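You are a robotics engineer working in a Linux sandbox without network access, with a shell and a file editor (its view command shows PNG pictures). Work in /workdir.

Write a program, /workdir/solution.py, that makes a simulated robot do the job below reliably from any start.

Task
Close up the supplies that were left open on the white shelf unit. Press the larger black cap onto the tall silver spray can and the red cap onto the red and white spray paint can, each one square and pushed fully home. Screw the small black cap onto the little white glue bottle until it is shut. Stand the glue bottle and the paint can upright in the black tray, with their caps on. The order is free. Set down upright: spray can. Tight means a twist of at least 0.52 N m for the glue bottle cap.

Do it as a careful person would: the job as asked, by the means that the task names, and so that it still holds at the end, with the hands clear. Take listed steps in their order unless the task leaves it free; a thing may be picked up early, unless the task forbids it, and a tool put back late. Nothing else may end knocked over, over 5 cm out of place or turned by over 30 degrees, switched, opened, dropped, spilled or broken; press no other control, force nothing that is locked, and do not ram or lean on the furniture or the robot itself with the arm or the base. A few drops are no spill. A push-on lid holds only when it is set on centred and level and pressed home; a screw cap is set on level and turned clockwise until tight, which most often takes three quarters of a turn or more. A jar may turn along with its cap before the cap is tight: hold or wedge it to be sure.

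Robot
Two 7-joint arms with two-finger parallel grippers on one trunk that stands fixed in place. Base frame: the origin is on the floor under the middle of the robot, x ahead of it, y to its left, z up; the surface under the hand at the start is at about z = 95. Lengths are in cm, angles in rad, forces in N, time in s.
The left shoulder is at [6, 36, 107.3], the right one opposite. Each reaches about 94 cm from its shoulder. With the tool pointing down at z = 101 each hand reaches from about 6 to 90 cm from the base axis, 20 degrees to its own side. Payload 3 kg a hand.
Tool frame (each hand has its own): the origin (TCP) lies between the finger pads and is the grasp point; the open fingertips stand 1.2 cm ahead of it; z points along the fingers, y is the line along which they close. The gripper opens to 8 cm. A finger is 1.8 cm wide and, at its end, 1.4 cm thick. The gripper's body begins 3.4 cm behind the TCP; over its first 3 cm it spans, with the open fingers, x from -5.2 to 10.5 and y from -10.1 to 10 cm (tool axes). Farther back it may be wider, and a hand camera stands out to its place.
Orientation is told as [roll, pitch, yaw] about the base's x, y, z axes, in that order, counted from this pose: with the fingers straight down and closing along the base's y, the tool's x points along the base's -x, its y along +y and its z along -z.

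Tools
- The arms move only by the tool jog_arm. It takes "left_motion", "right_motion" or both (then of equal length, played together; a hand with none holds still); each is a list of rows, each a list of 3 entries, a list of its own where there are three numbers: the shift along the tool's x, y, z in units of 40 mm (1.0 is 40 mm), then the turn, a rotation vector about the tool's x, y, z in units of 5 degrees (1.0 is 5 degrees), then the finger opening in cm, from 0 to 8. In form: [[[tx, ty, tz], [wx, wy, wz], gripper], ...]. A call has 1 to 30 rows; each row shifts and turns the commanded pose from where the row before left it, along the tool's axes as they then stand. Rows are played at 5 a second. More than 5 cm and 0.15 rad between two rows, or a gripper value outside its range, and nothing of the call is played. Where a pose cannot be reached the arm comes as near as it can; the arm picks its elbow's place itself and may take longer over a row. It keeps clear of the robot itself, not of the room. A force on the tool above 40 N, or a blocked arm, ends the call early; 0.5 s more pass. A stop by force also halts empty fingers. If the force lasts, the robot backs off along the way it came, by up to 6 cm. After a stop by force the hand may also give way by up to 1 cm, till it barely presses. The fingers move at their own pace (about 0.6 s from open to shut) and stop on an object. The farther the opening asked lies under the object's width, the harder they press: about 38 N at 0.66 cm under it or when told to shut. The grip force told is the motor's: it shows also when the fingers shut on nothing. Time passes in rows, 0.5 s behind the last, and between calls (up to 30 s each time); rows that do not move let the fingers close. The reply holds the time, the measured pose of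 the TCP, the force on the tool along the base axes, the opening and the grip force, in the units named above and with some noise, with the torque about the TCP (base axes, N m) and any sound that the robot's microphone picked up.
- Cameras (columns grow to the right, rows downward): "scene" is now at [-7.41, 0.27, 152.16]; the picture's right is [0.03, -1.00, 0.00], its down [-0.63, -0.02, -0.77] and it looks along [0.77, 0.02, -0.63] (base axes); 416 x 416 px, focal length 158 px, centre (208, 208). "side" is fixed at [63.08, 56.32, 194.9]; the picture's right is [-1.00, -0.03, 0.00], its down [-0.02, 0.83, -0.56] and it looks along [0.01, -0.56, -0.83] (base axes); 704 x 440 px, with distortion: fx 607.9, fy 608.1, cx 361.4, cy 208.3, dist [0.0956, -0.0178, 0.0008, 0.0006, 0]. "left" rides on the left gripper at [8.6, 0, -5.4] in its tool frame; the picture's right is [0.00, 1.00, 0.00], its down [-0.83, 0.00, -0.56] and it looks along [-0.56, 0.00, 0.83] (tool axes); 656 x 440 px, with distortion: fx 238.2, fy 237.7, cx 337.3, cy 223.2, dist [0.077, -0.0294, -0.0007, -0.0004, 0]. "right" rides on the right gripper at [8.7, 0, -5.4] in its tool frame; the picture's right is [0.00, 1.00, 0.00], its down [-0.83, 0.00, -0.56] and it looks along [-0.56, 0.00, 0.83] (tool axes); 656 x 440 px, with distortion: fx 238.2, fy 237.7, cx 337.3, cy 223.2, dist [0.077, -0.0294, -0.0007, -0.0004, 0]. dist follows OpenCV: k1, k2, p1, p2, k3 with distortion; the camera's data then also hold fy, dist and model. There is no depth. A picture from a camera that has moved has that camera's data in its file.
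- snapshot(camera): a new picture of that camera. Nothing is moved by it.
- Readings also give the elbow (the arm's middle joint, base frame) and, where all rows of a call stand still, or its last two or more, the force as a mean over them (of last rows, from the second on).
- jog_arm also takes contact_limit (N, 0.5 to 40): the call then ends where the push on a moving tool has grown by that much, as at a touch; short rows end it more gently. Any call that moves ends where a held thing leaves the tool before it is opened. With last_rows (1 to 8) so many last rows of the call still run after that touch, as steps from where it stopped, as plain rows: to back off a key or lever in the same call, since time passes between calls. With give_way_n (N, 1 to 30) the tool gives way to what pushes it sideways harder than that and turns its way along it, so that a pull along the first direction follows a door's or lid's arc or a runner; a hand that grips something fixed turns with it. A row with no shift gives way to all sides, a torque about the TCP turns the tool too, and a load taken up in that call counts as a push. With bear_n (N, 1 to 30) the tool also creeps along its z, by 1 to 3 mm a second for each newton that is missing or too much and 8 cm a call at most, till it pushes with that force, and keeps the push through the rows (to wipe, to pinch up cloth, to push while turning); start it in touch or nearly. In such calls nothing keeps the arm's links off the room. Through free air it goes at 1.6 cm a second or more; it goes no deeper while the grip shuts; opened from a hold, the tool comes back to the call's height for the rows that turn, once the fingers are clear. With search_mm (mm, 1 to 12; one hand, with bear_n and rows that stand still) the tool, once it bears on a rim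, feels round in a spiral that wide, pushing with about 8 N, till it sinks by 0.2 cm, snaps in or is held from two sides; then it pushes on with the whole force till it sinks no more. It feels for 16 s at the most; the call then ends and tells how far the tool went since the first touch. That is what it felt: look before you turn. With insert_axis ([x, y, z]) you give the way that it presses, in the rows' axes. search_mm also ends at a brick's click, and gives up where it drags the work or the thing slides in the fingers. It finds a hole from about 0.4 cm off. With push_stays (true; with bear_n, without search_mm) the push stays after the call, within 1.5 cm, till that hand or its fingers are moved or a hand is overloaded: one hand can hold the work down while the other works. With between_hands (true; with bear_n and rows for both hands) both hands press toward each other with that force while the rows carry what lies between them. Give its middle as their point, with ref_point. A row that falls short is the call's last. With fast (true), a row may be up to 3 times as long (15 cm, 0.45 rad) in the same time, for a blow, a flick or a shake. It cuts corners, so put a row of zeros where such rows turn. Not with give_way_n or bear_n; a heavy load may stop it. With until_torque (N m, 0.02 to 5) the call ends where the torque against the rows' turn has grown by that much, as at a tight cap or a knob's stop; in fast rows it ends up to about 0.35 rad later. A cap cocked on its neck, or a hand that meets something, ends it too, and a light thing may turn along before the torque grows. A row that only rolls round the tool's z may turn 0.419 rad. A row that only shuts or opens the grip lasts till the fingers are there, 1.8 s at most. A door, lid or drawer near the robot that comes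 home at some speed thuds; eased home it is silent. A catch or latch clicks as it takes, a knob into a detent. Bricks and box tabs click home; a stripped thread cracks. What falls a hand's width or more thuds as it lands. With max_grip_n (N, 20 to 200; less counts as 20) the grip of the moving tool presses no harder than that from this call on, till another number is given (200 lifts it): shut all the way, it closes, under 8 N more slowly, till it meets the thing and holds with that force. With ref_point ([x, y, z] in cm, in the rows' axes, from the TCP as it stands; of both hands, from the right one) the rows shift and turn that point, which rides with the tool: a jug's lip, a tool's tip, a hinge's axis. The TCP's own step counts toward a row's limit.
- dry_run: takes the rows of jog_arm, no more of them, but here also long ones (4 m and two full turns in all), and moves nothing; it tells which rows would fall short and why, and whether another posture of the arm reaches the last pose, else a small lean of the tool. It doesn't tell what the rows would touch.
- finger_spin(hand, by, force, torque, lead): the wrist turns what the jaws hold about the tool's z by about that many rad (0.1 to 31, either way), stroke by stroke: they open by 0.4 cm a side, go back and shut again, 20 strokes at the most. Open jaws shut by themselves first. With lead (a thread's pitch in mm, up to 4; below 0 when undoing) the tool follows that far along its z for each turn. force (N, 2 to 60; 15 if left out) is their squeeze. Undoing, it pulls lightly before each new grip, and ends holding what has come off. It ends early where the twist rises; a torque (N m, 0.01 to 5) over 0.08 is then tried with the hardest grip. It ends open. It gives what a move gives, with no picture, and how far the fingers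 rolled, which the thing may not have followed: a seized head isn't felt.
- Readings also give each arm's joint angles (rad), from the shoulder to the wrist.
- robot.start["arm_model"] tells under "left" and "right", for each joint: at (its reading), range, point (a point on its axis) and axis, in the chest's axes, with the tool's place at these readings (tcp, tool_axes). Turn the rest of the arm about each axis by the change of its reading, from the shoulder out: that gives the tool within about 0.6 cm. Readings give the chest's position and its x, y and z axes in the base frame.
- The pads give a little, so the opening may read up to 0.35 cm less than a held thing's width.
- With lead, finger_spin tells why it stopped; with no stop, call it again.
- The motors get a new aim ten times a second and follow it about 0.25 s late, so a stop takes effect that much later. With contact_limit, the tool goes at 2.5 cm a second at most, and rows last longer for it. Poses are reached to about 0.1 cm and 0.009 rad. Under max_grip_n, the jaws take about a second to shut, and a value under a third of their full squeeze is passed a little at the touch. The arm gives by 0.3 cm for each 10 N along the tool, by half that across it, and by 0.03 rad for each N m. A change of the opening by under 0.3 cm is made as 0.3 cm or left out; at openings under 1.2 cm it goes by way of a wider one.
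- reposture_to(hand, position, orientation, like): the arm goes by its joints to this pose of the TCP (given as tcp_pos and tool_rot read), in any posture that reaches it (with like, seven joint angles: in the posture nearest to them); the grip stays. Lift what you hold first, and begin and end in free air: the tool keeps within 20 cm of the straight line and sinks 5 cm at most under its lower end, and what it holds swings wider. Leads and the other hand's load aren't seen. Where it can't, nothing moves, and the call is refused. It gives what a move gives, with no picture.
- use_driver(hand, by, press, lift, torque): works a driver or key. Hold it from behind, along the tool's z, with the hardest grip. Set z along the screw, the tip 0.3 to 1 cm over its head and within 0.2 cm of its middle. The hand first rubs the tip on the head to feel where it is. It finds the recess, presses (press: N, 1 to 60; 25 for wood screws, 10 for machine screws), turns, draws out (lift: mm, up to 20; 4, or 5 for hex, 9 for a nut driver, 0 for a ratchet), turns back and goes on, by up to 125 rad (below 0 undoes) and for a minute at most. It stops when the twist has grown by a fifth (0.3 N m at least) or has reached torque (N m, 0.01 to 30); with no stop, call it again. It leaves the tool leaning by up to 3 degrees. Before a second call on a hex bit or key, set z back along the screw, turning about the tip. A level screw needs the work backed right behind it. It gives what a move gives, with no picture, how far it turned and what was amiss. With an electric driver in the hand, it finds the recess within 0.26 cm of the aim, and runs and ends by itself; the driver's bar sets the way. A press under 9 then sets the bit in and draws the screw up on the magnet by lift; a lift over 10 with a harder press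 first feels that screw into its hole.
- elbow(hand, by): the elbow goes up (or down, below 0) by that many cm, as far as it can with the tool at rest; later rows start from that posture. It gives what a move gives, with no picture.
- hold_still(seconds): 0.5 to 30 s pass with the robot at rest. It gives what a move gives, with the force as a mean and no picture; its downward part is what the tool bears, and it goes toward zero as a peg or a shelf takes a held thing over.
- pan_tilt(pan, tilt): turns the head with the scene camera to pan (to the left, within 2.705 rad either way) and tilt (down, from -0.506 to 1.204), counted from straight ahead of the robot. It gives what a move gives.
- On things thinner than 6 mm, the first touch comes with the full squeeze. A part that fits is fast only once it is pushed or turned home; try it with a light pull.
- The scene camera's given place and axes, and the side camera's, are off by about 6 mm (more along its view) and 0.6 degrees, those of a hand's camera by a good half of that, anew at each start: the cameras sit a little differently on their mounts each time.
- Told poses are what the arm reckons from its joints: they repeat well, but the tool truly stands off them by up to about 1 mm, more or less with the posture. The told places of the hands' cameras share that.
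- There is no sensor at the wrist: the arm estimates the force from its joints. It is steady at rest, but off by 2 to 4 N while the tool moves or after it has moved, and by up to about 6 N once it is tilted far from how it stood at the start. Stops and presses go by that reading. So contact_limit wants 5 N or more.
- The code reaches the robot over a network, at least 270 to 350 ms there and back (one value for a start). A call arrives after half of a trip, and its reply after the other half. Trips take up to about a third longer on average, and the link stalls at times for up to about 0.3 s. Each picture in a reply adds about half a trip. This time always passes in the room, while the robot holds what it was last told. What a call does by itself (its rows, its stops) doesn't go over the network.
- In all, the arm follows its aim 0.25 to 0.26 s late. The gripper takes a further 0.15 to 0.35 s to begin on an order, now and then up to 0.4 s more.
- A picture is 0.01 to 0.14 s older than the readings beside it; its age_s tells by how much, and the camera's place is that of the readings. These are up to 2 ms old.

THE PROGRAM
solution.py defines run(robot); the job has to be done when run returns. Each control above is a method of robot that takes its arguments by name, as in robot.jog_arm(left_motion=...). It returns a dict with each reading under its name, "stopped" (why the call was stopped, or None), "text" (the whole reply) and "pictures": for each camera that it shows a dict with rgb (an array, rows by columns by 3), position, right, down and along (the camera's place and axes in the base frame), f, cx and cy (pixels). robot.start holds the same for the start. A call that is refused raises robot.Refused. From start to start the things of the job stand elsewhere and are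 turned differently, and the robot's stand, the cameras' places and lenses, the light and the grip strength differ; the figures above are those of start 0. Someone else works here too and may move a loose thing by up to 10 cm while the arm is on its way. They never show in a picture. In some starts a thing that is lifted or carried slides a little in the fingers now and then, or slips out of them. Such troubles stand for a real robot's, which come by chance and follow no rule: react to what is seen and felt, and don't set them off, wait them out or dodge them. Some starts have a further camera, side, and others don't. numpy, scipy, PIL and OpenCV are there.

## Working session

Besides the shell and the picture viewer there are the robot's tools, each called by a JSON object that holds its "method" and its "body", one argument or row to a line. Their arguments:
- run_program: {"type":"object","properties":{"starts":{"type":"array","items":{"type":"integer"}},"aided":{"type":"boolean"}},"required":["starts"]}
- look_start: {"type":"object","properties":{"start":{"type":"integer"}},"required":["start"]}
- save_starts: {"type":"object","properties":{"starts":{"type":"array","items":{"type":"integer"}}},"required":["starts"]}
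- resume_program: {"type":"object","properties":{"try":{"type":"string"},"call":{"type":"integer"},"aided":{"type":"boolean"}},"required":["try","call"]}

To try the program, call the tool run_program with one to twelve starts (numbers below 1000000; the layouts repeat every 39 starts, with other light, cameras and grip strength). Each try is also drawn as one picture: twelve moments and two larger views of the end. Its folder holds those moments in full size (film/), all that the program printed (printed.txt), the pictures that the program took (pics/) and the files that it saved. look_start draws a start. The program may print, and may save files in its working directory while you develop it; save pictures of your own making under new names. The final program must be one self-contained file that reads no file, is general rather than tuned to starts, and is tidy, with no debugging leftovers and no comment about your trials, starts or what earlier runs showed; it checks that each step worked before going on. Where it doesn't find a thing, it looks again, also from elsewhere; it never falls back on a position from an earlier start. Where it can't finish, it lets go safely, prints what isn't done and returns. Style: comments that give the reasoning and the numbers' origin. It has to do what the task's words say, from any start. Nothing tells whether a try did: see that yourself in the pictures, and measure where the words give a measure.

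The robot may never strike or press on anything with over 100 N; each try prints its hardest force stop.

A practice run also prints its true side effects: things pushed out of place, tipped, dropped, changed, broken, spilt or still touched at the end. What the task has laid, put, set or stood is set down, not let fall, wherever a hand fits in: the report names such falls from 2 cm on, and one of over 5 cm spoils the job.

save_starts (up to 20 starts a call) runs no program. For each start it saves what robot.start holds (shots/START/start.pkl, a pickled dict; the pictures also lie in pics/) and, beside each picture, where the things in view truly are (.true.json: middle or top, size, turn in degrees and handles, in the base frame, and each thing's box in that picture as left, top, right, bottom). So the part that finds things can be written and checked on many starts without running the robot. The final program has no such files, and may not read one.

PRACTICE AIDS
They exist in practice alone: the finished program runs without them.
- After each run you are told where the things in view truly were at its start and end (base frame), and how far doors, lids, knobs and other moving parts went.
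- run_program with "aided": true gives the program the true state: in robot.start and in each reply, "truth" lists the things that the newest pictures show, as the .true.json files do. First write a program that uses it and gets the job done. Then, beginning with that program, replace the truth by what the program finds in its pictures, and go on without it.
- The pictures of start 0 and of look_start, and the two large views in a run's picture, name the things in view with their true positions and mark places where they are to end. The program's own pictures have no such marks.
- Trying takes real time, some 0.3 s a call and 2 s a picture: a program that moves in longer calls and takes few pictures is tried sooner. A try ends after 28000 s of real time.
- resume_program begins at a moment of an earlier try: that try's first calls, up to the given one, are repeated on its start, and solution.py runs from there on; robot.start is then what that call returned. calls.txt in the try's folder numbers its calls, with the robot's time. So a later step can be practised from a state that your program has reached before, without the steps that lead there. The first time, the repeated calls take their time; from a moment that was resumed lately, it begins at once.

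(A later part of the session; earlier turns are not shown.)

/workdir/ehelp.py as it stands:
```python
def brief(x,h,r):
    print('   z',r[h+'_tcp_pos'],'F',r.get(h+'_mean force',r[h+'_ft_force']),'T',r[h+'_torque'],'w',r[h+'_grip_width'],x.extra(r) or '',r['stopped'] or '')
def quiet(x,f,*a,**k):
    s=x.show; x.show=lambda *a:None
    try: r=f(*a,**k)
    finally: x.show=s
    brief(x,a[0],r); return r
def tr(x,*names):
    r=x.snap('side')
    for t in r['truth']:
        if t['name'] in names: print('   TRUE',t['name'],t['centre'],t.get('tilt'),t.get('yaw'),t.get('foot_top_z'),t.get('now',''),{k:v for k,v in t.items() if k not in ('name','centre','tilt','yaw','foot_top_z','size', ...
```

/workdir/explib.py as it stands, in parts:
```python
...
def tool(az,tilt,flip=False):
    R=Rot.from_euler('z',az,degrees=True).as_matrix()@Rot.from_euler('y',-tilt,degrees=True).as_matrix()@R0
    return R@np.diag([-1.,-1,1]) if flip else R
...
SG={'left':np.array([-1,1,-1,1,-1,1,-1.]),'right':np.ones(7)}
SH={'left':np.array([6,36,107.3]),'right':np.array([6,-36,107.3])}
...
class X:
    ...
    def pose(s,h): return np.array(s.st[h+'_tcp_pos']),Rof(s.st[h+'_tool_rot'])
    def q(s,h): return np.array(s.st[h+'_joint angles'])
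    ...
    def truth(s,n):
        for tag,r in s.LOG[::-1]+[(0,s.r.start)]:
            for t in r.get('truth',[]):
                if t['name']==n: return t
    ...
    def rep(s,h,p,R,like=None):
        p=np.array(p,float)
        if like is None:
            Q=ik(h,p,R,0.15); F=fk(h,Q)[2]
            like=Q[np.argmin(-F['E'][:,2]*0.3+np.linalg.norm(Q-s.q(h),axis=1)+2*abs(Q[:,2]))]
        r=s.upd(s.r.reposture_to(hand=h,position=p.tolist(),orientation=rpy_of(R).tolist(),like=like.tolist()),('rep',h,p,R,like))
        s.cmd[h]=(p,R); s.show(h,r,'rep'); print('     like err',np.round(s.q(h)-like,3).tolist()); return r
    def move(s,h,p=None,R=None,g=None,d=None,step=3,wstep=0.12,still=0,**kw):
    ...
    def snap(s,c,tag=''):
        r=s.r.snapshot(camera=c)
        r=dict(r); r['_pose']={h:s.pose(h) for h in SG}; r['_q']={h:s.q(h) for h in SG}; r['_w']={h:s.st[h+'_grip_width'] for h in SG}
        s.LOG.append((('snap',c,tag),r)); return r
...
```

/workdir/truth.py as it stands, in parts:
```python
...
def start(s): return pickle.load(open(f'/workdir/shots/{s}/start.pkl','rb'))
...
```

View /workdir/v/m.png

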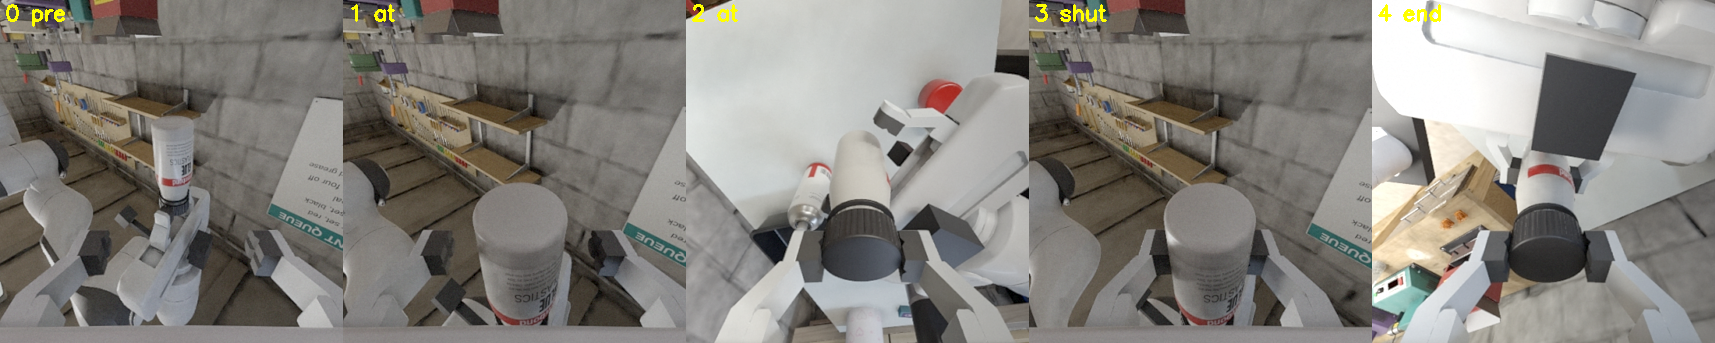

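```bash
cd /workdir
echo 0 > /tmp/ctr
cat > e.py <<'E'
def press(x,h,names,dz):
    for k in range(int(dz/0.3)):
        r=quiet(x,x.move,h,d=[0,0,-0.3],still=1)
        if r[h+'_ft_force'][2]>30 or 'snap' in r['text'] or r['stopped']: break
    tr(x,*names)
def exp(x):
    n=int(open('/tmp/ctr').read()); open('/tmp/ctr','w').write(str(n+1))
    off=np.array([[0.2,0,0],[0,0.3,0],[-0.35,0,0],[0,-0.5,0]][n%4]); print('OFFSET',off)
    L,Rr='left','right'
    A=np.array
    x.rep(Rr,[35,-40,135],tool(0,0))
    R=tool(-15,25)
    x.rep(L,[55,25,130],R)
    x.move(L,[62.4,22.8,105]); x.snap(L,'pre'); c=x.truth('hair spray cap')['centre']; print(c)
    x.move(L,[c[0],c[1],98.0],step=1); x.snap(L,'at')
    x.move(L,g=0,max_grip_n=20); x.snap(L,'shut')
    x.move(L,d=[-3,1,30],still=3); x.snap(L,'held')
    x.move(L,[72.5,17.5,127.5]); x.snap(L,'over'); tr(x,'hair spray cap','hair spray can')
    x.move(L,A([72.5,17.5,125.2])+off,step=1,still=3); x.snap(L,'over2'); tr(x,'hair spray cap','hair spray can')
    press(x,L,('hair spray cap','hair spray can','hair spray button'),4); x.snap(L,'pressed')
    p=x.pose(L)[0]; x.move(L,[x.cmd[L][0][0],x.cmd[L][0][1],p[2]]); x.move(L,g=8); x.move(L,d=[-3,1,5]); x.snap(L,'done'); tr(x,'hair spray cap','hair spray can')
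    x.move(L,d=[-15,0,0])
    R=tool(-30,30,True)
    x.rep(L,[47.5,7.9,125],R)
    x.move(L,[47.5,7.9,106],R); x.snap(L,'pre'); c=x.truth('lid')['centre']; print(c)
    x.move(L,[c[0],c[1],98.8],step=1); x.snap(L,'at')
    x.move(L,g=0,max_grip_n=20); x.snap(L,'shut')
    x.move(L,d=[0,0,20],still=3); x.snap(L,'held')
    x.move(L,[68,-1,118]); x.snap(L,'near')
    x.move(L,[74.4,-4.8,118]); x.snap(L,'over'); tr(x,'lid','spray can')
    x.move(L,A([74.4,-4.8,115])+off,step=1,still=3); x.snap(L,'over2'); tr(x,'lid','spray can')
    press(x,L,('lid','spray can'),5); x.snap(L,'pressed')
    p=x.pose(L)[0]; x.move(L,[x.cmd[L][0][0],x.cmd[L][0][1],p[2]],still=2); x.move(L,g=0,max_grip_n=30)
    for k in range(3): r=quiet(x,x.move,L,d=[0,0,0.5],still=3)
    tr(x,'lid','spray can')
    x.move(L,d=[0,0,-1.5],step=0.5); x.move(L,g=8); x.move(L,d=[-2,1,8]); x.snap(L,'done')
E
cat explib.py ehelp.py e.py > solution.py
```

```text
(no output)
```

{"method": "run_program", "body": {
  "starts": [0,39,78,117],
  "aided": true
}}

```text
start 0: the program ran to its end; ended at 98 s after 77 calls; force stops 0; side effects: none; picture: runs/009_start0/film.png
truly, at the start (base frame, cm): hair spray can middle [72.5, 17.5, 108.1], turned 52.0 degrees; spray can middle [74.4, -4.8, 103.9], turned 125.0 degrees; glue bottle middle [55.6, 3.2, 100.3], turned 170.0 degrees; black tray middle [91.4, 3.7, 98.5], turned 45.0 degrees; hair spray button middle [72.5, 17.5, 122.5], slid to -0.0 (shut 0.0, open 0.4)
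truly, at the end (base frame, cm): hair spray can middle [72.4, 17.5, 108.1], turned 51.0 degrees; spray can middle [74.3, -4.6, 103.9], turned 126.0 degrees; glue bottle middle [55.6, 3.2, 100.3], turned 170.0 degrees; black tray middle [91.4, 3.7, 98.5], turned 45.0 degrees; lid middle [74.3, -4.6, 112.3], turned -44.0 degrees; hair spray cap middle [72.4, 17.5, 121.9], turned -48.0 degrees; glue bottle cap middle [54.6, -4.8, 95.8], turned -45.0 degrees
truly, parts that move: hair spray button slides from 0 (shut) to 4 (open) mm: -0 at the start, -0 to -0 on the way, -0 at the end
, -0.4, 0.9] T=[0.1, 0.06, -0.24] w=6.53,21.4 q=[0.58, 0.5, -0.06, 1.35, 0.04, 0.77, -3.15]  
   TRUE spray can [74.4, -4.8, 103.9] 0 125.0 [95.0, 112.9]  
   TRUE lid [74.3, -4.4, 113.8] 0 -44.0 [111.2, 116.3]  
   z [74.39, -4.5, 114.68] F [-0.2, 0.0, 0.5] T [0.02, 0.28, -0.24] w 6.53  
   z [74.37, -4.48, 114.38] F [-0.7, 0.0, 1.3] T [0.03, 0.24, -0.19] w 6.53  
   z [74.37, -4.47, 114.09] F [-0.1, -0.7, 0.7] T [0.16, 0.26, -0.11] w 6.53  
   z [74.37, -4.5, 113.84] F [0.1, -1.6, 2.4] T [0.03, 0.28, -0.06] w 6.53  
   z [74.36, -4.54, 113.73] F [1.0, -2.2, 4.1] T [-0.11, 0.34, -0.19] w 6.53  
   z [74.35, -4.46, 113.61] F [-0.1, -2.2, 5.4] T [0.24, 0.27, -0.17] w 6.53  
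   z [74.34, -4.48, 113.59] F [0.3, -2.4, 9.8] T [0.34, 0.27, -0.2] w 6.53  
   z [74.34, -4.48, 113.57] F [0.4, -2.0, 13.4] T [0.33, 0.29, -0.18] w 6.53  
   z [74.3, -4.49, 113.52] F [0.7, -2.0, 17.5] T [0.25, 0.31, -0.19] w 6.53  
   z [74.29, -4.48, 113.51] F [0.9, -2.2, 20.1] T [0.18, 0.3, -0.16] w 6.53  
   z [74.31, -4.55, 113.43] F [2.6, -3.7, 23.4] T [0.22, 0.2, -0.14] w 6.53 ['heard: snap'] 
   TRUE spray can [74.4, -4.6, 103.9] 0 126.0 [95.0, 112.9]  
   TRUE lid [74.3, -4.5, 112.3] 0 -44.0 [109.7, 114.9]  
jog t=86.9 left p=[ 74.35  -4.54 113.41] e=[-0.05 -0.04 -0.02] [-0.002  0.001 -0.   ] F=[0.0, -1.7, 1.7] T=[0.04, 0.12, -0.1] w=6.53,21.4 q=[0.57, 0.5, -0.05, 1.39, 0.03, 0.73, -3.14]  
jog t=88.5 left p=[ 74.34  -4.5  113.41] e=[-0.06  0.   -0.02] [-0.002  0.003 -0.   ] F=[-0.3, -2.0, 1.1] T=[0.11, 0.14, -0.09] w=6.53,30.6 q=[0.57, 0.5, -0.05, 1.39, 0.03, 0.73, -3.14]  
   z [74.37, -4.48, 113.83] F [-0.22, -0.31, -2.51] T [0.04, 0.17, -0.19] w 6.53  
   z [74.42, -4.53, 114.32] F [0.0, 0.01, -3.23] T [0.07, 0.24, -0.25] w 6.5  
   z [74.39, -4.46, 114.87] F [0.29, -0.43, -3.29] T [0.07, 0.11, -0.35] w 6.5  
   TRUE spray can [74.4, -4.5, 105.4] 0 126.0 [96.4, 114.3]  
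   TRUE lid [74.4, -4.4, 113.7] 0 -44.0 [111.1, 116.3]  
jog t=95.1 left p=[ 74.38  -4.52 113.42] e=[-0.02 -0.02 -0.01] [-0.002  0.001 -0.   ] F=[0.1, -1.3, -1.2] T=[0.19, 0.29, -0.01] w=6.5,30.0 q=[0.57, 0.5, -0.04, 1.39, 0.02, 0.73, -3.14]  
jog t=96.3 left p=[ 74.38  -4.52 113.44] e=[-0.02 -0.02  0.01] [-0.002  0.001 -0.   ] F=[0.4, -1.4, 1.1] T=[0.24, 0.22, -0.03] w=8.0,0.0 q=[0.57, 0.5, -0.04, 1.39, 0.02, 0.73, -3.14]  
jog t=97.7 left p=[ 72.37  -3.44 121.34] e=[-0.03  0.06 -0.09] [ 0.     0.001 -0.   ] F=[-0.9, -0.5, 1.1] T=[0.05, 0.11, -0.02] w=8.0,0.1 q=[0.56, 0.4, -0.03, 1.34, 0.01, 0.88, -3.13]

start 39: the program ran to its end; ended at 96 s after 75 calls; force stops 0; side effects: none; picture: runs/009_start39/film.png
truly, at the start (base frame, cm): hair spray can middle [72.5, 17.5, 108.1], turned 52.0 degrees; spray can middle [74.4, -4.8, 103.9], turned 125.0 degrees; glue bottle middle [55.6, 3.2, 100.3], turned 170.0 degrees; black tray middle [91.4, 3.7, 98.5], turned 45.0 degrees; hair spray button middle [72.5, 17.5, 122.5], slid to -0.0 (shut 0.0, open 0.4); glue bottle cap middle [54.6, -4.8, 95.8], turned -45.0 degrees; lid middle [47.5, 7.9, 97.6], turned -45.0 degrees
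truly, at the end (base frame, cm): hair spray can middle [72.5, 17.5, 108.1], turned 53.0 degrees; spray can middle [74.2, -4.8, 103.9], turned 126.0 degrees; glue bottle middle [55.6, 3.2, 100.3], turned 170.0 degrees; black tray middle [91.4, 3.7, 98.5], turned 45.0 degrees; lid middle [74.2, -4.8, 112.3], turned -44.0 degrees; hair spray cap middle [72.5, 17.5, 121.9], turned -46.0 degrees; glue bottle cap middle [54.6, -4.8, 95.8], turned -45.0 degrees
truly, parts that move: hair spray button slides from 0 (shut) to 4 (open) mm: -0 at the start, -0 to -0 on the way, -0 at the end
]  
   TRUE lid [74.4, -4.8, 116.8] 0 -45.0 [114.2, 119.4]  
jog t=70.6 left p=[ 74.07  -4.74 115.  ] e=[0.02 0.06 0.  ] [-0.002  0.    -0.003] F=[-0.1, -1.9, 0.2] T=[0.02, -0.15, 0.09] w=6.53,20.9 q=[0.59, 0.49, -0.06, 1.36, 0.03, 0.76, -3.14]  
   TRUE spray can [74.4, -4.8, 103.9] 0 125.0 [95.0, 112.9]  
   TRUE lid [74.1, -4.7, 113.8] 0 -44.0 [111.2, 116.4]  
   z [74.08, -4.72, 114.64] F [-0.7, 0.2, 1.4] T [-0.02, -0.08, -0.03] w 6.53  
   z [74.06, -4.73, 114.41] F [0.3, 0.1, 0.5] T [-0.07, 0.16, 0.0] w 6.53  
   z [74.05, -4.74, 114.11] F [-0.6, -0.7, 2.3] T [0.07, 0.27, 0.11] w 6.53  
   z [74.07, -4.75, 113.8] F [-0.6, -1.2, 0.6] T [0.06, 0.19, 0.07] w 6.53  
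   z [74.11, -4.77, 113.64] F [0.5, -0.7, 2.8] T [-0.17, 0.05, 0.07] w 6.53  
   z [74.07, -4.76, 113.63] F [1.1, 0.1, 6.9] T [-0.13, -0.03, 0.08] w 6.53  
   z [74.1, -4.76, 113.61] F [1.6, -0.3, 10.7] T [-0.05, 0.16, 0.08] w 6.53  
   z [74.05, -4.72, 113.62] F [3.0, -0.8, 14.4] T [-0.15, 0.07, 0.11] w 6.53  
   z [74.14, -4.72, 113.55] F [4.3, -1.0, 16.9] T [-0.07, 0.01, 0.07] w 6.53 ['heard: snap'] 
   TRUE spray can [74.3, -4.7, 104.0] 1 125.0 [95.0, 113.0]  
   TRUE lid [74.2, -4.7, 112.3] 1 -44.0 [109.7, 115.0]  
jog t=84.9 left p=[ 74.01  -4.71 113.55] e=[-0.04  0.09  0.  ] [-0.001  0.003 -0.002] F=[1.2, 0.7, 0.5] T=[-0.04, 0.09, -0.14] w=6.53,20.5 q=[0.58, 0.49, -0.05, 1.4, 0.02, 0.72, -3.14]  
jog t=86.4 left p=[ 74.04  -4.71 113.55] e=[-0.01  0.09  0.  ] [-0.001  0.002 -0.002] F=[0.3, 0.5, 0.3] T=[-0.07, 0.14, -0.1] w=6.53,32.0 q=[0.58, 0.49, -0.05, 1.4, 0.02, 0.73, -3.14]  
   z [74.07, -4.7, 113.93] F [-0.61, -0.09, -2.7] T [0.14, 0.14, -0.2] w 6.53  
   z [74.04, -4.78, 114.43] F [-0.93, 0.06, -3.94] T [0.14, -0.07, -0.08] w 6.53  
   z [74.09, -4.69, 115.04] F [0.5, -1.21, -3.61] T [-0.03, -0.13, 0.03] w 6.53  
   TRUE spray can [74.2, -4.7, 105.5] 1 126.0 [96.5, 114.4]  
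   TRUE lid [74.1, -4.7, 113.8] 1 -44.0 [111.2, 116.4]  
jog t=93.2 left p=[ 74.08  -4.7  113.57] e=[0.03 0.1  0.02] [ 0.     0.002 -0.003] F=[-0.7, 0.7, -2.6] T=[-0.12, 0.03, -0.16] w=6.53,31.9 q=[0.57, 0.49, -0.04, 1.4, 0.02, 0.73, -3.13]  
jog t=94.5 left p=[ 74.03  -4.74 113.56] e=[-0.02  0.06  0.01] [ 0.     0.002 -0.003] F=[-1.2, -0.7, -0.9] T=[0.03, -0.17, -0.04] w=8.01,0.2 q=[0.57, 0.49, -0.04, 1.4, 0.02, 0.73, -3.13]  
jog t=95.9 left p=[ 72.06  -3.72 121.5 ] e=[ 0.01  0.08 -0.05] [ 0.     0.002 -0.003] F=[-0.5, -1.6, 0.1] T=[0.09, 0.03, 0.14] w=8.01,0.0 q=[0.56, 0.4, -0.03, 1.34, 0.0, 0.88, -3.12]

start 78: the program ran to its end; ended at 93 s after 73 calls; force stops 0; side effects: none; picture: runs/009_start78/film.png
truly, at the start (base frame, cm): hair spray can middle [72.5, 17.5, 108.1], turned 52.0 degrees; spray can middle [74.4, -4.8, 103.9], turned 125.0 degrees; glue bottle middle [55.6, 3.2, 100.3], turned 170.0 degrees; black tray middle [91.4, 3.7, 98.5], turned 45.0 degrees; hair spray button middle [72.5, 17.5, 122.5], slid to -0.0 (shut 0.0, open 0.4)
truly, at the end (base frame, cm): hair spray can middle [72.5, 17.6, 108.1], turned 52.0 degrees; spray can middle [74.5, -4.6, 103.9], turned 126.0 degrees; glue bottle middle [55.6, 3.2, 100.3], turned 170.0 degrees; black tray middle [91.4, 3.7, 98.5], turned 45.0 degrees; lid middle [74.5, -4.6, 112.3], turned -41.0 degrees; hair spray cap middle [72.5, 17.6, 123.0], turned -47.0 degrees; glue bottle cap middle [54.6, -4.8, 95.8], turned -45.0 degrees
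truly, parts that move: hair spray button slides from 0 (shut) to 4 (open) mm: -0 at the start, -0 to -0 on the way, -0 at the end
jog t=66.9 left p=[ 74.63  -4.77 115.04] e=[0.03 0.03 0.04] [ 0.    -0.001 -0.   ] F=[0.6, -0.1, -1.1] T=[0.13, 0.09, 0.13] w=6.54,20.5 q=[0.58, 0.51, -0.06, 1.33, 0.03, 0.78, -3.14]  
   TRUE spray can [74.4, -4.8, 103.9] 0 125.0 [95.0, 112.9]  
   TRUE lid [74.6, -4.7, 113.8] 0 -44.0 [111.2, 116.4]  
   z [74.62, -4.74, 114.65] F [0.1, -0.4, -1.7] T [0.24, 0.03, 0.21] w 6.54  
   z [74.6, -4.76, 114.44] F [0.6, -1.0, -0.6] T [0.3, 0.09, 0.17] w 6.54  
   z [74.63, -4.76, 114.13] F [1.0, -0.9, -1.1] T [0.29, 0.17, 0.17] w 6.54  
   z [74.58, -4.75, 113.84] F [-1.7, 0.6, -1.3] T [0.14, -0.1, 0.17] w 6.54  
   z [74.6, -4.76, 113.61] F [0.4, -0.9, 2.2] T [0.21, 0.12, 0.22] w 6.48  
   z [74.6, -4.75, 113.58] F [1.3, -1.1, 5.3] T [0.27, 0.17, 0.22] w 6.48  
   z [74.6, -4.76, 113.56] F [2.2, -1.8, 9.4] T [0.3, 0.13, 0.22] w 6.48  
   z [74.61, -4.77, 113.54] F [2.5, -2.1, 12.0] T [0.28, 0.11, 0.22] w 6.48  
   z [74.61, -4.76, 113.48] F [3.5, -1.9, 16.3] T [0.28, 0.29, 0.19] w 6.48  
   z [74.62, -4.8, 113.44] F [3.3, -2.1, 19.1] T [0.26, 0.18, 0.22] w 6.48 ['heard: snap'] 
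   TRUE spray can [74.5, -4.7, 103.9] 0 126.0 [95.0, 112.9]  
   TRUE lid [74.4, -4.6, 112.3] 0 -41.0 [109.7, 114.9]  
jog t=81.8 left p=[ 74.57  -4.77 113.43] e=[-0.03  0.03 -0.01] [ 0.002  0.001 -0.   ] F=[1.2, -2.1, -1.2] T=[0.24, -0.07, 0.16] w=6.48,18.6 q=[0.57, 0.51, -0.04, 1.37, 0.02, 0.74, -3.14]  
jog t=83.3 left p=[ 74.58  -4.78 113.42] e=[-0.02  0.02 -0.02] [ 0.     0.001 -0.   ] F=[0.7, -1.9, -1.2] T=[0.28, 0.04, 0.18] w=6.48,30.3 q=[0.57, 0.51, -0.04, 1.37, 0.02, 0.74, -3.14]  
   z [74.59, -4.78, 113.82] F [-0.02, -0.06, -4.67] T [0.12, 0.02, 0.02] w 6.48  
   z [74.65, -4.71, 114.32] F [0.7, -0.97, -4.1] T [0.24, 0.07, -0.01] w 6.48  
   z [74.57, -4.76, 114.92] F [0.76, -0.36, -4.43] T [0.2, 0.07, -0.07] w 6.48  
   TRUE spray can [74.4, -4.6, 105.4] 0 126.0 [96.5, 114.4]  
   TRUE lid [74.4, -4.6, 113.8] 0 -41.0 [111.2, 116.4]  
jog t=89.9 left p=[ 74.57  -4.72 113.42] e=[-0.03  0.08 -0.02] [ 0.     0.001 -0.   ] F=[0.1, -0.7, -3.6] T=[0.29, 0.12, 0.14] w=6.48,30.4 q=[0.56, 0.51, -0.04, 1.37, 0.02, 0.74, -3.14]  
jog t=91.3 left p=[ 74.59  -4.73 113.43] e=[-0.01  0.07 -0.01] [ 0.  0. -0.] F=[-1.0, -0.3, -1.0] T=[0.26, 0.05, 0.13] w=7.97,0.0 q=[0.56, 0.51, -0.04, 1.37, 0.02, 0.74, -3.14]  
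jog t=92.6 left p=[ 72.57  -3.69 121.39] e=[-0.03  0.11 -0.05] [ 0.002 -0.002 -0.   ] F=[-0.3, -1.2, -1.2] T=[0.25, 0.2, 0.08] w=7.97,0.0 q=[0.56, 0.42, -0.02, 1.32, 0.0, 0.89, -3.13]

start 117: the program ran to its end; ended at 95 s after 75 calls; force stops 0; side effects: none; picture: runs/009_start117/film.png
truly, at the start (base frame, cm): hair spray can middle [72.5, 17.5, 108.1], turned 52.0 degrees; spray can middle [74.4, -4.8, 103.9], turned 125.0 degrees; glue bottle middle [55.6, 3.2, 100.3], turned 170.0 degrees; black tray middle [91.4, 3.7, 98.5], turned 45.0 degrees; hair spray button middle [72.5, 17.5, 122.5], slid to -0.0 (shut 0.0, open 0.4); hair spray cap middle [62.4, 22.8, 97.2], turned -45.0 degrees; lid middle [47.5, 7.9, 97.6], turned -45.0 degrees
truly, at the end (base frame, cm): hair spray can middle [72.5, 17.5, 108.1], turned 52.0 degrees; spray can middle [74.2, -5.3, 103.9], turned 125.0 degrees; glue bottle middle [55.6, 3.2, 100.3], turned 170.0 degrees; black tray middle [91.4, 3.7, 98.5], turned 45.0 degrees; lid middle [74.2, -5.3, 112.3], turned -43.0 degrees; hair spray cap middle [72.5, 17.5, 121.9], turned -47.0 degrees; glue bottle cap middle [54.6, -4.8, 95.8], turned -45.0 degrees
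truly, parts that move: hair spray button slides from 0 (shut) to 4 (open) mm: -0 at the start, -0 to -0 on the way, -0 at the end
 103.9] 0 125.0 [95.0, 112.9]  
   TRUE lid [74.4, -4.7, 116.7] 0 -44.0 [114.2, 119.3]  
jog t=70.0 left p=[ 74.33  -5.21 114.97] e=[-0.07  0.09 -0.03] [ 0.     0.003 -0.   ] F=[-1.4, 1.5, 1.0] T=[-0.01, 0.02, -0.16] w=6.5,21.4 q=[0.59, 0.51, -0.06, 1.34, 0.03, 0.77, -3.14]  
   TRUE spray can [74.4, -4.8, 103.9] 0 125.0 [95.0, 112.9]  
   TRUE lid [74.3, -5.2, 113.7] 0 -44.0 [111.1, 116.3]  
   z [74.4, -5.27, 114.69] F [-0.1, 0.8, 1.8] T [0.09, 0.16, -0.19] w 6.5  
   z [74.37, -5.26, 114.41] F [-0.4, 2.1, 2.4] T [-0.18, 0.13, -0.26] w 6.5  
   z [74.39, -5.24, 114.11] F [-0.5, 2.5, 0.1] T [-0.25, -0.09, -0.26] w 6.5  
   z [74.39, -5.21, 113.89] F [0.7, 4.8, 2.9] T [-0.17, 0.13, -0.29] w 6.5  
   z [74.36, -5.21, 113.72] F [0.4, 4.5, 4.9] T [0.11, 0.05, -0.34] w 6.5  
   z [74.35, -5.17, 113.67] F [0.6, 5.1, 8.8] T [-0.05, 0.2, -0.38] w 6.5  
   z [74.37, -5.09, 113.67] F [0.7, 5.8, 12.7] T [-0.09, 0.25, -0.37] w 6.5  
   z [74.35, -5.1, 113.66] F [1.8, 6.4, 16.5] T [0.0, 0.22, -0.36] w 6.5  
   z [74.37, -5.06, 113.54] F [1.5, 7.4, 18.4] T [-0.02, 0.21, -0.44] w 6.5 ['heard: snap'] 
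   TRUE spray can [74.4, -5.0, 103.9] 0 125.0 [95.0, 112.9]  
   TRUE lid [74.4, -5.0, 112.3] 0 -43.0 [109.7, 114.9]  
jog t=84.0 left p=[ 74.37  -5.18 113.56] e=[-0.03  0.12  0.02] [0.007 0.006 0.003] F=[2.0, 3.9, 4.4] T=[0.2, 0.06, -0.22] w=6.5,21.5 q=[0.59, 0.51, -0.06, 1.37, 0.01, 0.73, -3.13]  
jog t=85.0 left p=[ 74.4   -5.23 113.57] e=[0.   0.07 0.03] [0.005 0.003 0.003] F=[0.8, 3.6, 2.5] T=[0.11, 0.05, -0.28] w=6.5,21.7 q=[0.59, 0.52, -0.05, 1.36, 0.01, 0.74, -3.13]  
   z [74.37, -5.33, 113.94] F [-0.19, 2.28, -3.22] T [-0.18, 0.12, -0.22] w 6.5  
   z [74.44, -5.31, 114.41] F [-0.11, 0.96, -2.62] T [0.03, 0.12, -0.17] w 6.5  
   z [74.37, -5.24, 114.99] F [0.29, 2.69, -2.66] T [-0.06, 0.14, -0.3] w 6.5  
   TRUE spray can [74.3, -5.2, 105.4] 0 125.0 [96.4, 114.3]  
   TRUE lid [74.4, -5.2, 113.7] 0 -43.0 [111.1, 116.3]  
jog t=91.7 left p=[ 74.41  -5.28 113.56] e=[0.01 0.02 0.02] [ 0.     0.003 -0.   ] F=[1.0, 3.7, -3.3] T=[-0.3, 0.18, -0.27] w=6.5,24.7 q=[0.58, 0.52, -0.04, 1.36, 0.02, 0.74, -3.13]  
jog t=92.9 left p=[ 74.41  -5.27 113.56] e=[0.01 0.03 0.02] [ 0.     0.003 -0.   ] F=[1.6, 4.1, -0.4] T=[-0.35, 0.21, -0.31] w=7.99,0.1 q=[0.58, 0.52, -0.04, 1.36, 0.02, 0.74, -3.13]  
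jog t=94.5 left p=[ 72.38  -4.25 121.54] e=[-0.02  0.05  0.  ] [ 0.     0.003 -0.   ] F=[0.3, 1.5, 0.3] T=[0.0, 0.02, -0.02] w=7.99,0.0 q=[0.57, 0.42, -0.03, 1.31, 0.0, 0.89, -3.12]
```

```bash
cd /workdir; for s in 0 39 78 117; do echo == $s; grep -v "like err" runs/009_start$s/printed.txt | sed -n '1,/^rep.*47.[45]/p' | grep -E "OFFSET|^   z|TRUE hair spray cap|TRUE hair spray can" | sed 's/ T \[.*\] w/ w/; s/\[95.0, 121.*//' | tail -n +4 | cut -c1-100; done; grep -E "^jog" runs/009_start0/printed.txt | head -6 | sed 's/e=.*w=/w=/; s/q=.*//'
```

```text
== 0
   TRUE hair spray can [72.5, 17.5, 108.1] 0 52.0 
   TRUE hair spray cap [72.5, 17.9, 124.4] 0 -46.0 [122.2, 126.6]  
   z [72.53, 17.86, 124.82] F [-0.7, -2.2, -0.5] w 5.73  
   z [72.52, 17.88, 124.56] F [0.0, -2.5, -0.3] w 5.73  
   z [72.53, 17.86, 124.22] F [0.4, -2.3, 0.3] w 5.73  
   z [72.52, 17.86, 123.95] F [-0.1, -0.9, 0.1] w 5.73  
   z [72.49, 17.88, 123.61] F [0.8, -1.5, 0.1] w 5.73  
   z [72.51, 17.85, 123.31] F [0.6, -2.4, -0.3] w 5.73  
   z [72.5, 17.85, 123.07] F [-0.7, -1.3, 0.7] w 5.73  
   z [72.49, 17.84, 122.73] F [-0.9, -1.1, 0.6] w 5.73  
   z [72.45, 17.8, 122.71] F [-0.8, -1.5, 4.2] w 5.73  
   z [72.42, 17.81, 122.72] F [-1.1, -1.7, 8.8] w 5.73  
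   z [72.42, 17.81, 122.71] F [-1.1, -2.3, 12.9] w 5.73  
   z [72.39, 17.82, 122.7] F [0.2, -1.9, 16.7] w 5.73  
   z [72.37, 17.83, 122.58] F [0.1, -1.6, 19.3] w 5.73  
   TRUE hair spray can [72.4, 17.7, 108.2] 1 51.0 
   TRUE hair spray cap [72.4, 17.9, 121.9] 1 -48.0 [119.7, 124.2]  
   TRUE hair spray can [72.4, 17.5, 108.1] 0 51.0 
   TRUE hair spray cap [72.4, 17.5, 121.9] 0 -48.0 [119.7, 124.1]  
== 39
   TRUE hair spray can [72.5, 17.5, 108.1] 0 52.0 
   TRUE hair spray cap [72.2, 17.6, 124.4] 0 -46.0 [122.2, 126.6]  
   z [72.18, 17.55, 124.87] F [0.8, 0.6, 0.3] w 5.72  
   z [72.18, 17.55, 124.54] F [0.1, -0.7, 0.3] w 5.72  
   z [72.2, 17.55, 124.24] F [0.7, -1.1, 1.6] w 5.72  
   z [72.21, 17.52, 123.93] F [0.0, 0.4, 0.5] w 5.72  
   z [72.18, 17.53, 123.64] F [0.5, 1.3, 1.6] w 5.72  
   z [72.16, 17.53, 123.35] F [0.4, 0.5, -0.2] w 5.72  
   z [72.17, 17.53, 123.04] F [0.7, -0.6, 1.9] w 5.72  
   z [72.14, 17.55, 122.75] F [-2.0, -0.5, 0.0] w 5.72  
   z [72.15, 17.52, 122.65] F [0.3, -1.6, 4.7] w 5.72  
   z [72.12, 17.62, 122.67] F [1.6, -1.3, 9.9] w 5.72  
   z [72.09, 17.58, 122.66] F [1.9, -1.4, 14.3] w 5.72  
   z [72.07, 17.54, 122.67] F [2.2, -1.2, 17.3] w 5.72  
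   z [72.07, 17.55, 122.67] F [2.0, -1.0, 23.1] w 5.72  
   TRUE hair spray can [72.3, 17.5, 108.2] 1 53.0 
   TRUE hair spray cap [72.1, 17.6, 121.9] 1 -46.0 [119.6, 124.2]  
   TRUE hair spray can [72.5, 17.5, 108.1] 0 53.0 
   TRUE hair spray cap [72.5, 17.5, 121.9] 0 -46.0 [119.7, 124.1]  
== 78
   TRUE hair spray can [72.5, 17.5, 108.1] 0 52.0 
   TRUE hair spray cap [72.7, 17.6, 124.4] 0 -46.0 [122.2, 126.6]  
   z [72.75, 17.52, 124.87] F [-0.3, -1.2, -0.4] w 5.74  
   z [72.75, 17.53, 124.55] F [0.8, -1.1, 1.9] w 5.74  
   z [72.73, 17.54, 124.27] F [-0.5, -0.3, -0.4] w 5.74  
   z [72.67, 17.52, 123.93] F [-0.6, -0.9, -0.8] w 5.7  
   z [72.64, 17.53, 123.9] F [-1.2, -0.8, 3.3] w 5.7  
   z [72.65, 17.55, 123.91] F [-0.7, 0.0, 5.5] w 5.7  
   z [72.65, 17.55, 123.9] F [-1.4, 0.0, 9.8] w 5.7  
   z [72.56, 17.55, 123.87] F [0.6, 0.3, 14.3] w 5.7  
   z [72.53, 17.56, 123.86] F [-0.8, 0.5, 18.3] w 5.7  
   z [72.54, 17.57, 123.76] F [1.6, -0.5, 22.7] w 5.7 ['heard: snap'] 
   TRUE hair spray can [72.5, 17.6, 108.2] 0 52.0 
   TRUE hair spray cap [72.5, 17.6, 123.0] 0 -46.0 [120.8, 125.2]  
   TRUE hair spray can [72.5, 17.6, 108.1] 0 52.0 
   TRUE hair spray cap [72.5, 17.6, 123.0] 0 -47.0 [120.8, 125.2]  
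== 117
   TRUE hair spray can [72.5, 17.5, 108.1] 0 52.0 
   TRUE hair spray cap [72.6, 17.1, 124.4] 0 -46.0 [122.2, 126.6]  
   z [72.55, 17.06, 124.88] F [0.4, 2.0, -0.6] w 5.74  
   z [72.54, 17.04, 124.51] F [1.0, -0.2, -0.1] w 5.74  
   z [72.55, 17.03, 124.28] F [1.7, -0.1, -1.0] w 5.74  
   z [72.56, 17.06, 123.92] F [-0.2, 1.0, -0.3] w 5.74  
   z [72.55, 17.07, 123.63] F [-1.6, 2.3, -0.2] w 5.74  
   z [72.54, 17.05, 123.38] F [-1.5, 0.7, 1.2] w 5.74  
   z [72.52, 17.08, 123.1] F [0.4, 0.6, 0.3] w 5.74  
   z [72.49, 17.06, 122.75] F [1.4, 2.6, 0.7] w 5.74  
   z [72.45, 17.1, 122.74] F [1.4, 3.5, 5.4] w 5.74  
   z [72.38, 17.16, 122.72] F [1.6, 3.0, 9.2] w 5.74  
   z [72.36, 17.13, 122.72] F [0.6, 4.1, 13.2] w 5.74  
   z [72.39, 17.14, 122.69] F [0.7, 2.8, 16.0] w 5.74  
   z [72.37, 17.17, 122.65] F [1.2, 2.8, 17.2] w 5.74  
   TRUE hair spray can [72.4, 17.4, 108.2] 1 52.0 
   TRUE hair spray cap [72.4, 17.3, 121.9] 0 -47.0 [119.7, 124.2]  
   TRUE hair spray can [72.5, 17.5, 108.1] 0 52.0 
   TRUE hair spray cap [72.5, 17.5, 121.9] 0 -47.0 [119.7, 124.1]  
jog t=6.6 left p=[ 62.37  22.83 105.03] w=8.0,0.0 
jog t=9.2 left p=[62.39 22.87 97.95] w=8.0,0.0 
jog t=12.7 left p=[62.39 22.86 97.97] w=5.02,17.6 
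jog t=16.7 left p=[ 59.42  23.85 127.93] w=4.96,17.6 
jog t=19.8 left p=[ 72.55  17.54 127.41] w=5.7,23.0 
jog t=22.7 left p=[ 72.54  17.88 125.18] w=5.73,19.6 
```

```bash
cd /workdir
cat > e.py <<'E'
def exp(x):
    x.show=lambda *a:None
    import builtins; builtins.print=lambda *a,**k:None
    T={t['name']:t for t in x.r.start['truth']}
    C=np.mean([T[n]['centre'][:2] for n in ('hair spray can','spray can','glue bottle','black tray') if n in T],0)
    for h,s in (('left',1),('right',-1)):
        for c in ('left','right','scene'):
            r=dict(x.r.start); r['_pose']={h:x.pose(h) for h in SG}; r['_q']={h:x.q(h) for h in SG}
            if h=='left': x.LOG.append((('snap',c,'start'),r))
    x.rep('right',[30,-48,138],tool(-20,0))
    for h,s in (('left',1),('right',-1)):
        d=C-SH[h][:2]; phi=np.degrees(np.arctan2(d[1],d[0])); u=d/np.linalg.norm(d); v=np.array([-u[1],u[0]]); D=np.linalg.norm(d)
        rho=np.clip(D-12,45,62)
        for a,b,z,az,tl,fl in ((-14,0,134,0,0,0),(-4,-12,135,50,0,0),(-4,12,135,-50,0,0),(8,8,134,0,35,1),(-10,-8,136,0,35,1)):
            x.rep(h,list(SH[h][:2]+u*(rho+a)+v*b)+[z],tool(phi+az,tl,fl)); x.snap(h,'survey')
        x.rep(h,[30,48*s,138],tool(20*s,0))
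    x.snap('scene','survey'); x.snap('side','survey')
E
cat explib.py e.py > solution.py
```

```text
(no output)
```

{"method": "run_program", "body": {
  "starts": [0,1,3,4,14,29],
  "aided": true
}}

```text
start 0: the program ran to its end; ended at 51 s after 25 calls; force stops 0; side effects: none; picture: runs/010_start0/film.png
truly, at the start (base frame, cm): hair spray can middle [72.5, 17.5, 108.1], turned 52.0 degrees; spray can middle [74.4, -4.8, 103.9], turned 125.0 degrees; glue bottle middle [55.6, 3.2, 100.3], turned 170.0 degrees; black tray middle [91.4, 3.7, 98.5], turned 45.0 degrees; hair spray button middle [72.5, 17.5, 122.5], slid to -0.0 (shut 0.0, open 0.4)
truly, at the end (base frame, cm): hair spray can middle [72.5, 17.5, 108.1], turned 52.0 degrees; spray can middle [74.4, -4.8, 103.9], turned 125.0 degrees; glue bottle middle [55.6, 3.2, 100.3], turned 170.0 degrees; black tray middle [91.4, 3.7, 98.5], turned 45.0 degrees; hanging socket bar middle [52.7, 75.3, 124.5], turned -105.0 degrees; delta printer plug middle [49.9, 76.0, 115.9], turned -105.0 degrees
truly, parts that move: hair spray button slides from 0 (shut) to 4 (open) mm: -0 at the start, -0 to -0 on the way, -0 at the end

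start 1: the program ran to its end; ended at 50 s after 25 calls; force stops 0; side effects: none; picture: runs/010_start1/film.png
truly, at the start (base frame, cm): hair spray can middle [69.3, 20.6, 108.1], turned -149.0 degrees; spray can middle [65.5, -8.2, 103.9], turned -141.0 degrees; glue bottle middle [72.2, -32.0, 100.3], turned -37.0 degrees; black tray middle [86.0, 0.0, 98.5], turned -154.0 degrees
truly, at the end (base frame, cm): hair spray can middle [69.3, 20.6, 108.1], turned -149.0 degrees; spray can middle [65.5, -8.2, 103.9], turned -141.0 degrees; glue bottle middle [72.2, -32.0, 100.3], turned -37.0 degrees; black tray middle [86.0, 0.0, 98.5], turned -154.0 degrees; hanging socket bar middle [52.7, 75.3, 124.5], turned -105.0 degrees; delta printer plug middle [49.9, 76.0, 115.9], turned -105.0 degrees
truly, parts that move: hair spray button slides from 0 (shut) to 4 (open) mm: -0 at the start, -0 to -0 on the way, -0 at the end

start 3: the program ran to its end; ended at 52 s after 25 calls; force stops 0; side effects: none; picture: runs/010_start3/film.png
truly, at the start (base frame, cm): hair spray can middle [52.0, 9.7, 108.1], turned 57.0 degrees; spray can middle [36.1, -3.5, 103.9], turned 117.0 degrees; glue bottle middle [69.6, -33.7, 100.3], turned -150.0 degrees; black tray middle [78.6, 2.6, 98.5], turned -32.0 degrees; hair spray button middle [52.0, 9.7, 122.5], slid to -0.0 (shut 0.0, open 0.4); glue bottle cap middle [51.1, -8.3, 95.8], turned -45.0 degrees; lid middle [44.1, 4.5, 97.6], turned -45.0 degrees
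truly, at the end (base frame, cm): hair spray can middle [52.0, 9.7, 108.1], turned 57.0 degrees; spray can middle [36.1, -3.5, 103.9], turned 117.0 degrees; glue bottle middle [69.6, -33.7, 100.3], turned -150.0 degrees; black tray middle [78.6, 2.6, 98.5], turned -32.0 degrees
truly, parts that move: hair spray button slides from 0 (shut) to 4 (open) mm: -0 at the start, -0 to -0 on the way, -0 at the end

start 4: the program ran to its end; ended at 52 s after 25 calls; force stops 0; side effects: none; picture: runs/010_start4/film.png
truly, at the start (base frame, cm): hair spray can middle [52.2, 20.2, 108.1], turned -175.0 degrees; spray can middle [40.3, 7.5, 103.9], turned -32.0 degrees; glue bottle middle [80.3, -27.6, 100.3], turned 133.0 degrees; black tray middle [81.9, -0.7, 98.5], turned -48.0 degrees; hair spray button middle [52.2, 20.2, 122.5], slid to -0.0 (shut 0.0, open 0.4)
truly, at the end (base frame, cm): hair spray can middle [52.2, 20.2, 108.1], turned -175.0 degrees; spray can middle [40.3, 7.5, 103.9], turned -32.0 degrees; glue bottle middle [80.3, -27.6, 100.3], turned 133.0 degrees; black tray middle [81.9, -0.7, 98.5], turned -48.0 degrees; hanging socket bar middle [52.7, 75.3, 124.5], turned -105.0 degrees; hair spray button middle [52.2, 20.2, 122.5], slid to -0.0 (shut 0.0, open 0.4); delta printer plug middle [49.9, 76.0, 115.9], turned -105.0 degrees
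truly, parts that move: hair spray button slides from 0 (shut) to 4 (open) mm: -0 at the start, -0 to -0 on the way, -0 at the end

start 14: the program ran to its end; ended at 51 s after 25 calls; force stops 0; side effects: none; picture: runs/010_start14/film.png
truly, at the start (base frame, cm): hair spray can middle [63.2, -26.7, 108.1], turned -142.0 degrees; spray can middle [38.0, -15.0, 103.9], turned -118.0 degrees; glue bottle middle [63.2, -42.0, 100.3], turned 73.0 degrees; black tray middle [94.5, -22.0, 98.5], turned -113.0 degrees; hair spray button middle [63.2, -26.7, 122.5], slid to -0.0 (shut 0.0, open 0.4); glue bottle cap middle [42.7, -37.9, 95.8], turned -45.0 degrees; hair spray cap middle [50.5, -10.3, 97.2], turned -45.0 degrees
truly, at the end (base frame, cm): hair spray can middle [63.2, -26.7, 108.1], turned -142.0 degrees; spray can middle [38.0, -15.0, 103.9], turned -118.0 degrees; glue bottle middle [63.2, -42.0, 100.3], turned 73.0 degrees; black tray middle [94.5, -22.0, 98.5], turned -113.0 degrees; hair spray button middle [63.2, -26.7, 122.5], slid to -0.0 (shut 0.0, open 0.4); glue bottle cap middle [42.7, -37.9, 95.8], turned -45.0 degrees
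truly, parts that move: hair spray button slides from 0 (shut) to 4 (open) mm: -0 at the start, -0 to -0 on the way, -0 at the end

start 29: the program ran to its end; ended at 51 s after 25 calls; force stops 0; side effects: none; picture: runs/010_start29/film.png
truly, at the start (base frame, cm): hair spray can middle [62.0, -32.6, 108.1], turned -129.0 degrees; spray can middle [35.7, -28.9, 103.9], turned 163.0 degrees; glue bottle middle [36.5, -62.4, 100.3], turned -167.0 degrees; black tray middle [63.4, -60.3, 98.5], turned -72.0 degrees; hair spray button middle [62.0, -32.6, 122.5], slid to -0.0 (shut 0.0, open 0.4)
truly, at the end (base frame, cm): hair spray can middle [62.0, -32.6, 108.1], turned -129.0 degrees; spray can middle [35.7, -28.9, 103.9], turned 163.0 degrees; glue bottle middle [36.5, -62.4, 100.3], turned -167.0 degrees; black tray middle [63.4, -60.3, 98.5], turned -72.0 degrees; hair spray button middle [62.0, -32.6, 122.5], slid to -0.0 (shut 0.0, open 0.4); lid middle [27.0, -36.3, 97.6], turned -90.0 degrees; glue bottle cap middle [23.0, -50.3, 95.8], turned -90.0 degrees
truly, parts that move: hair spray button slides from 0 (shut) to 4 (open) mm: -0 at the start, -0 to -0 on the way, -0 at the end
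```

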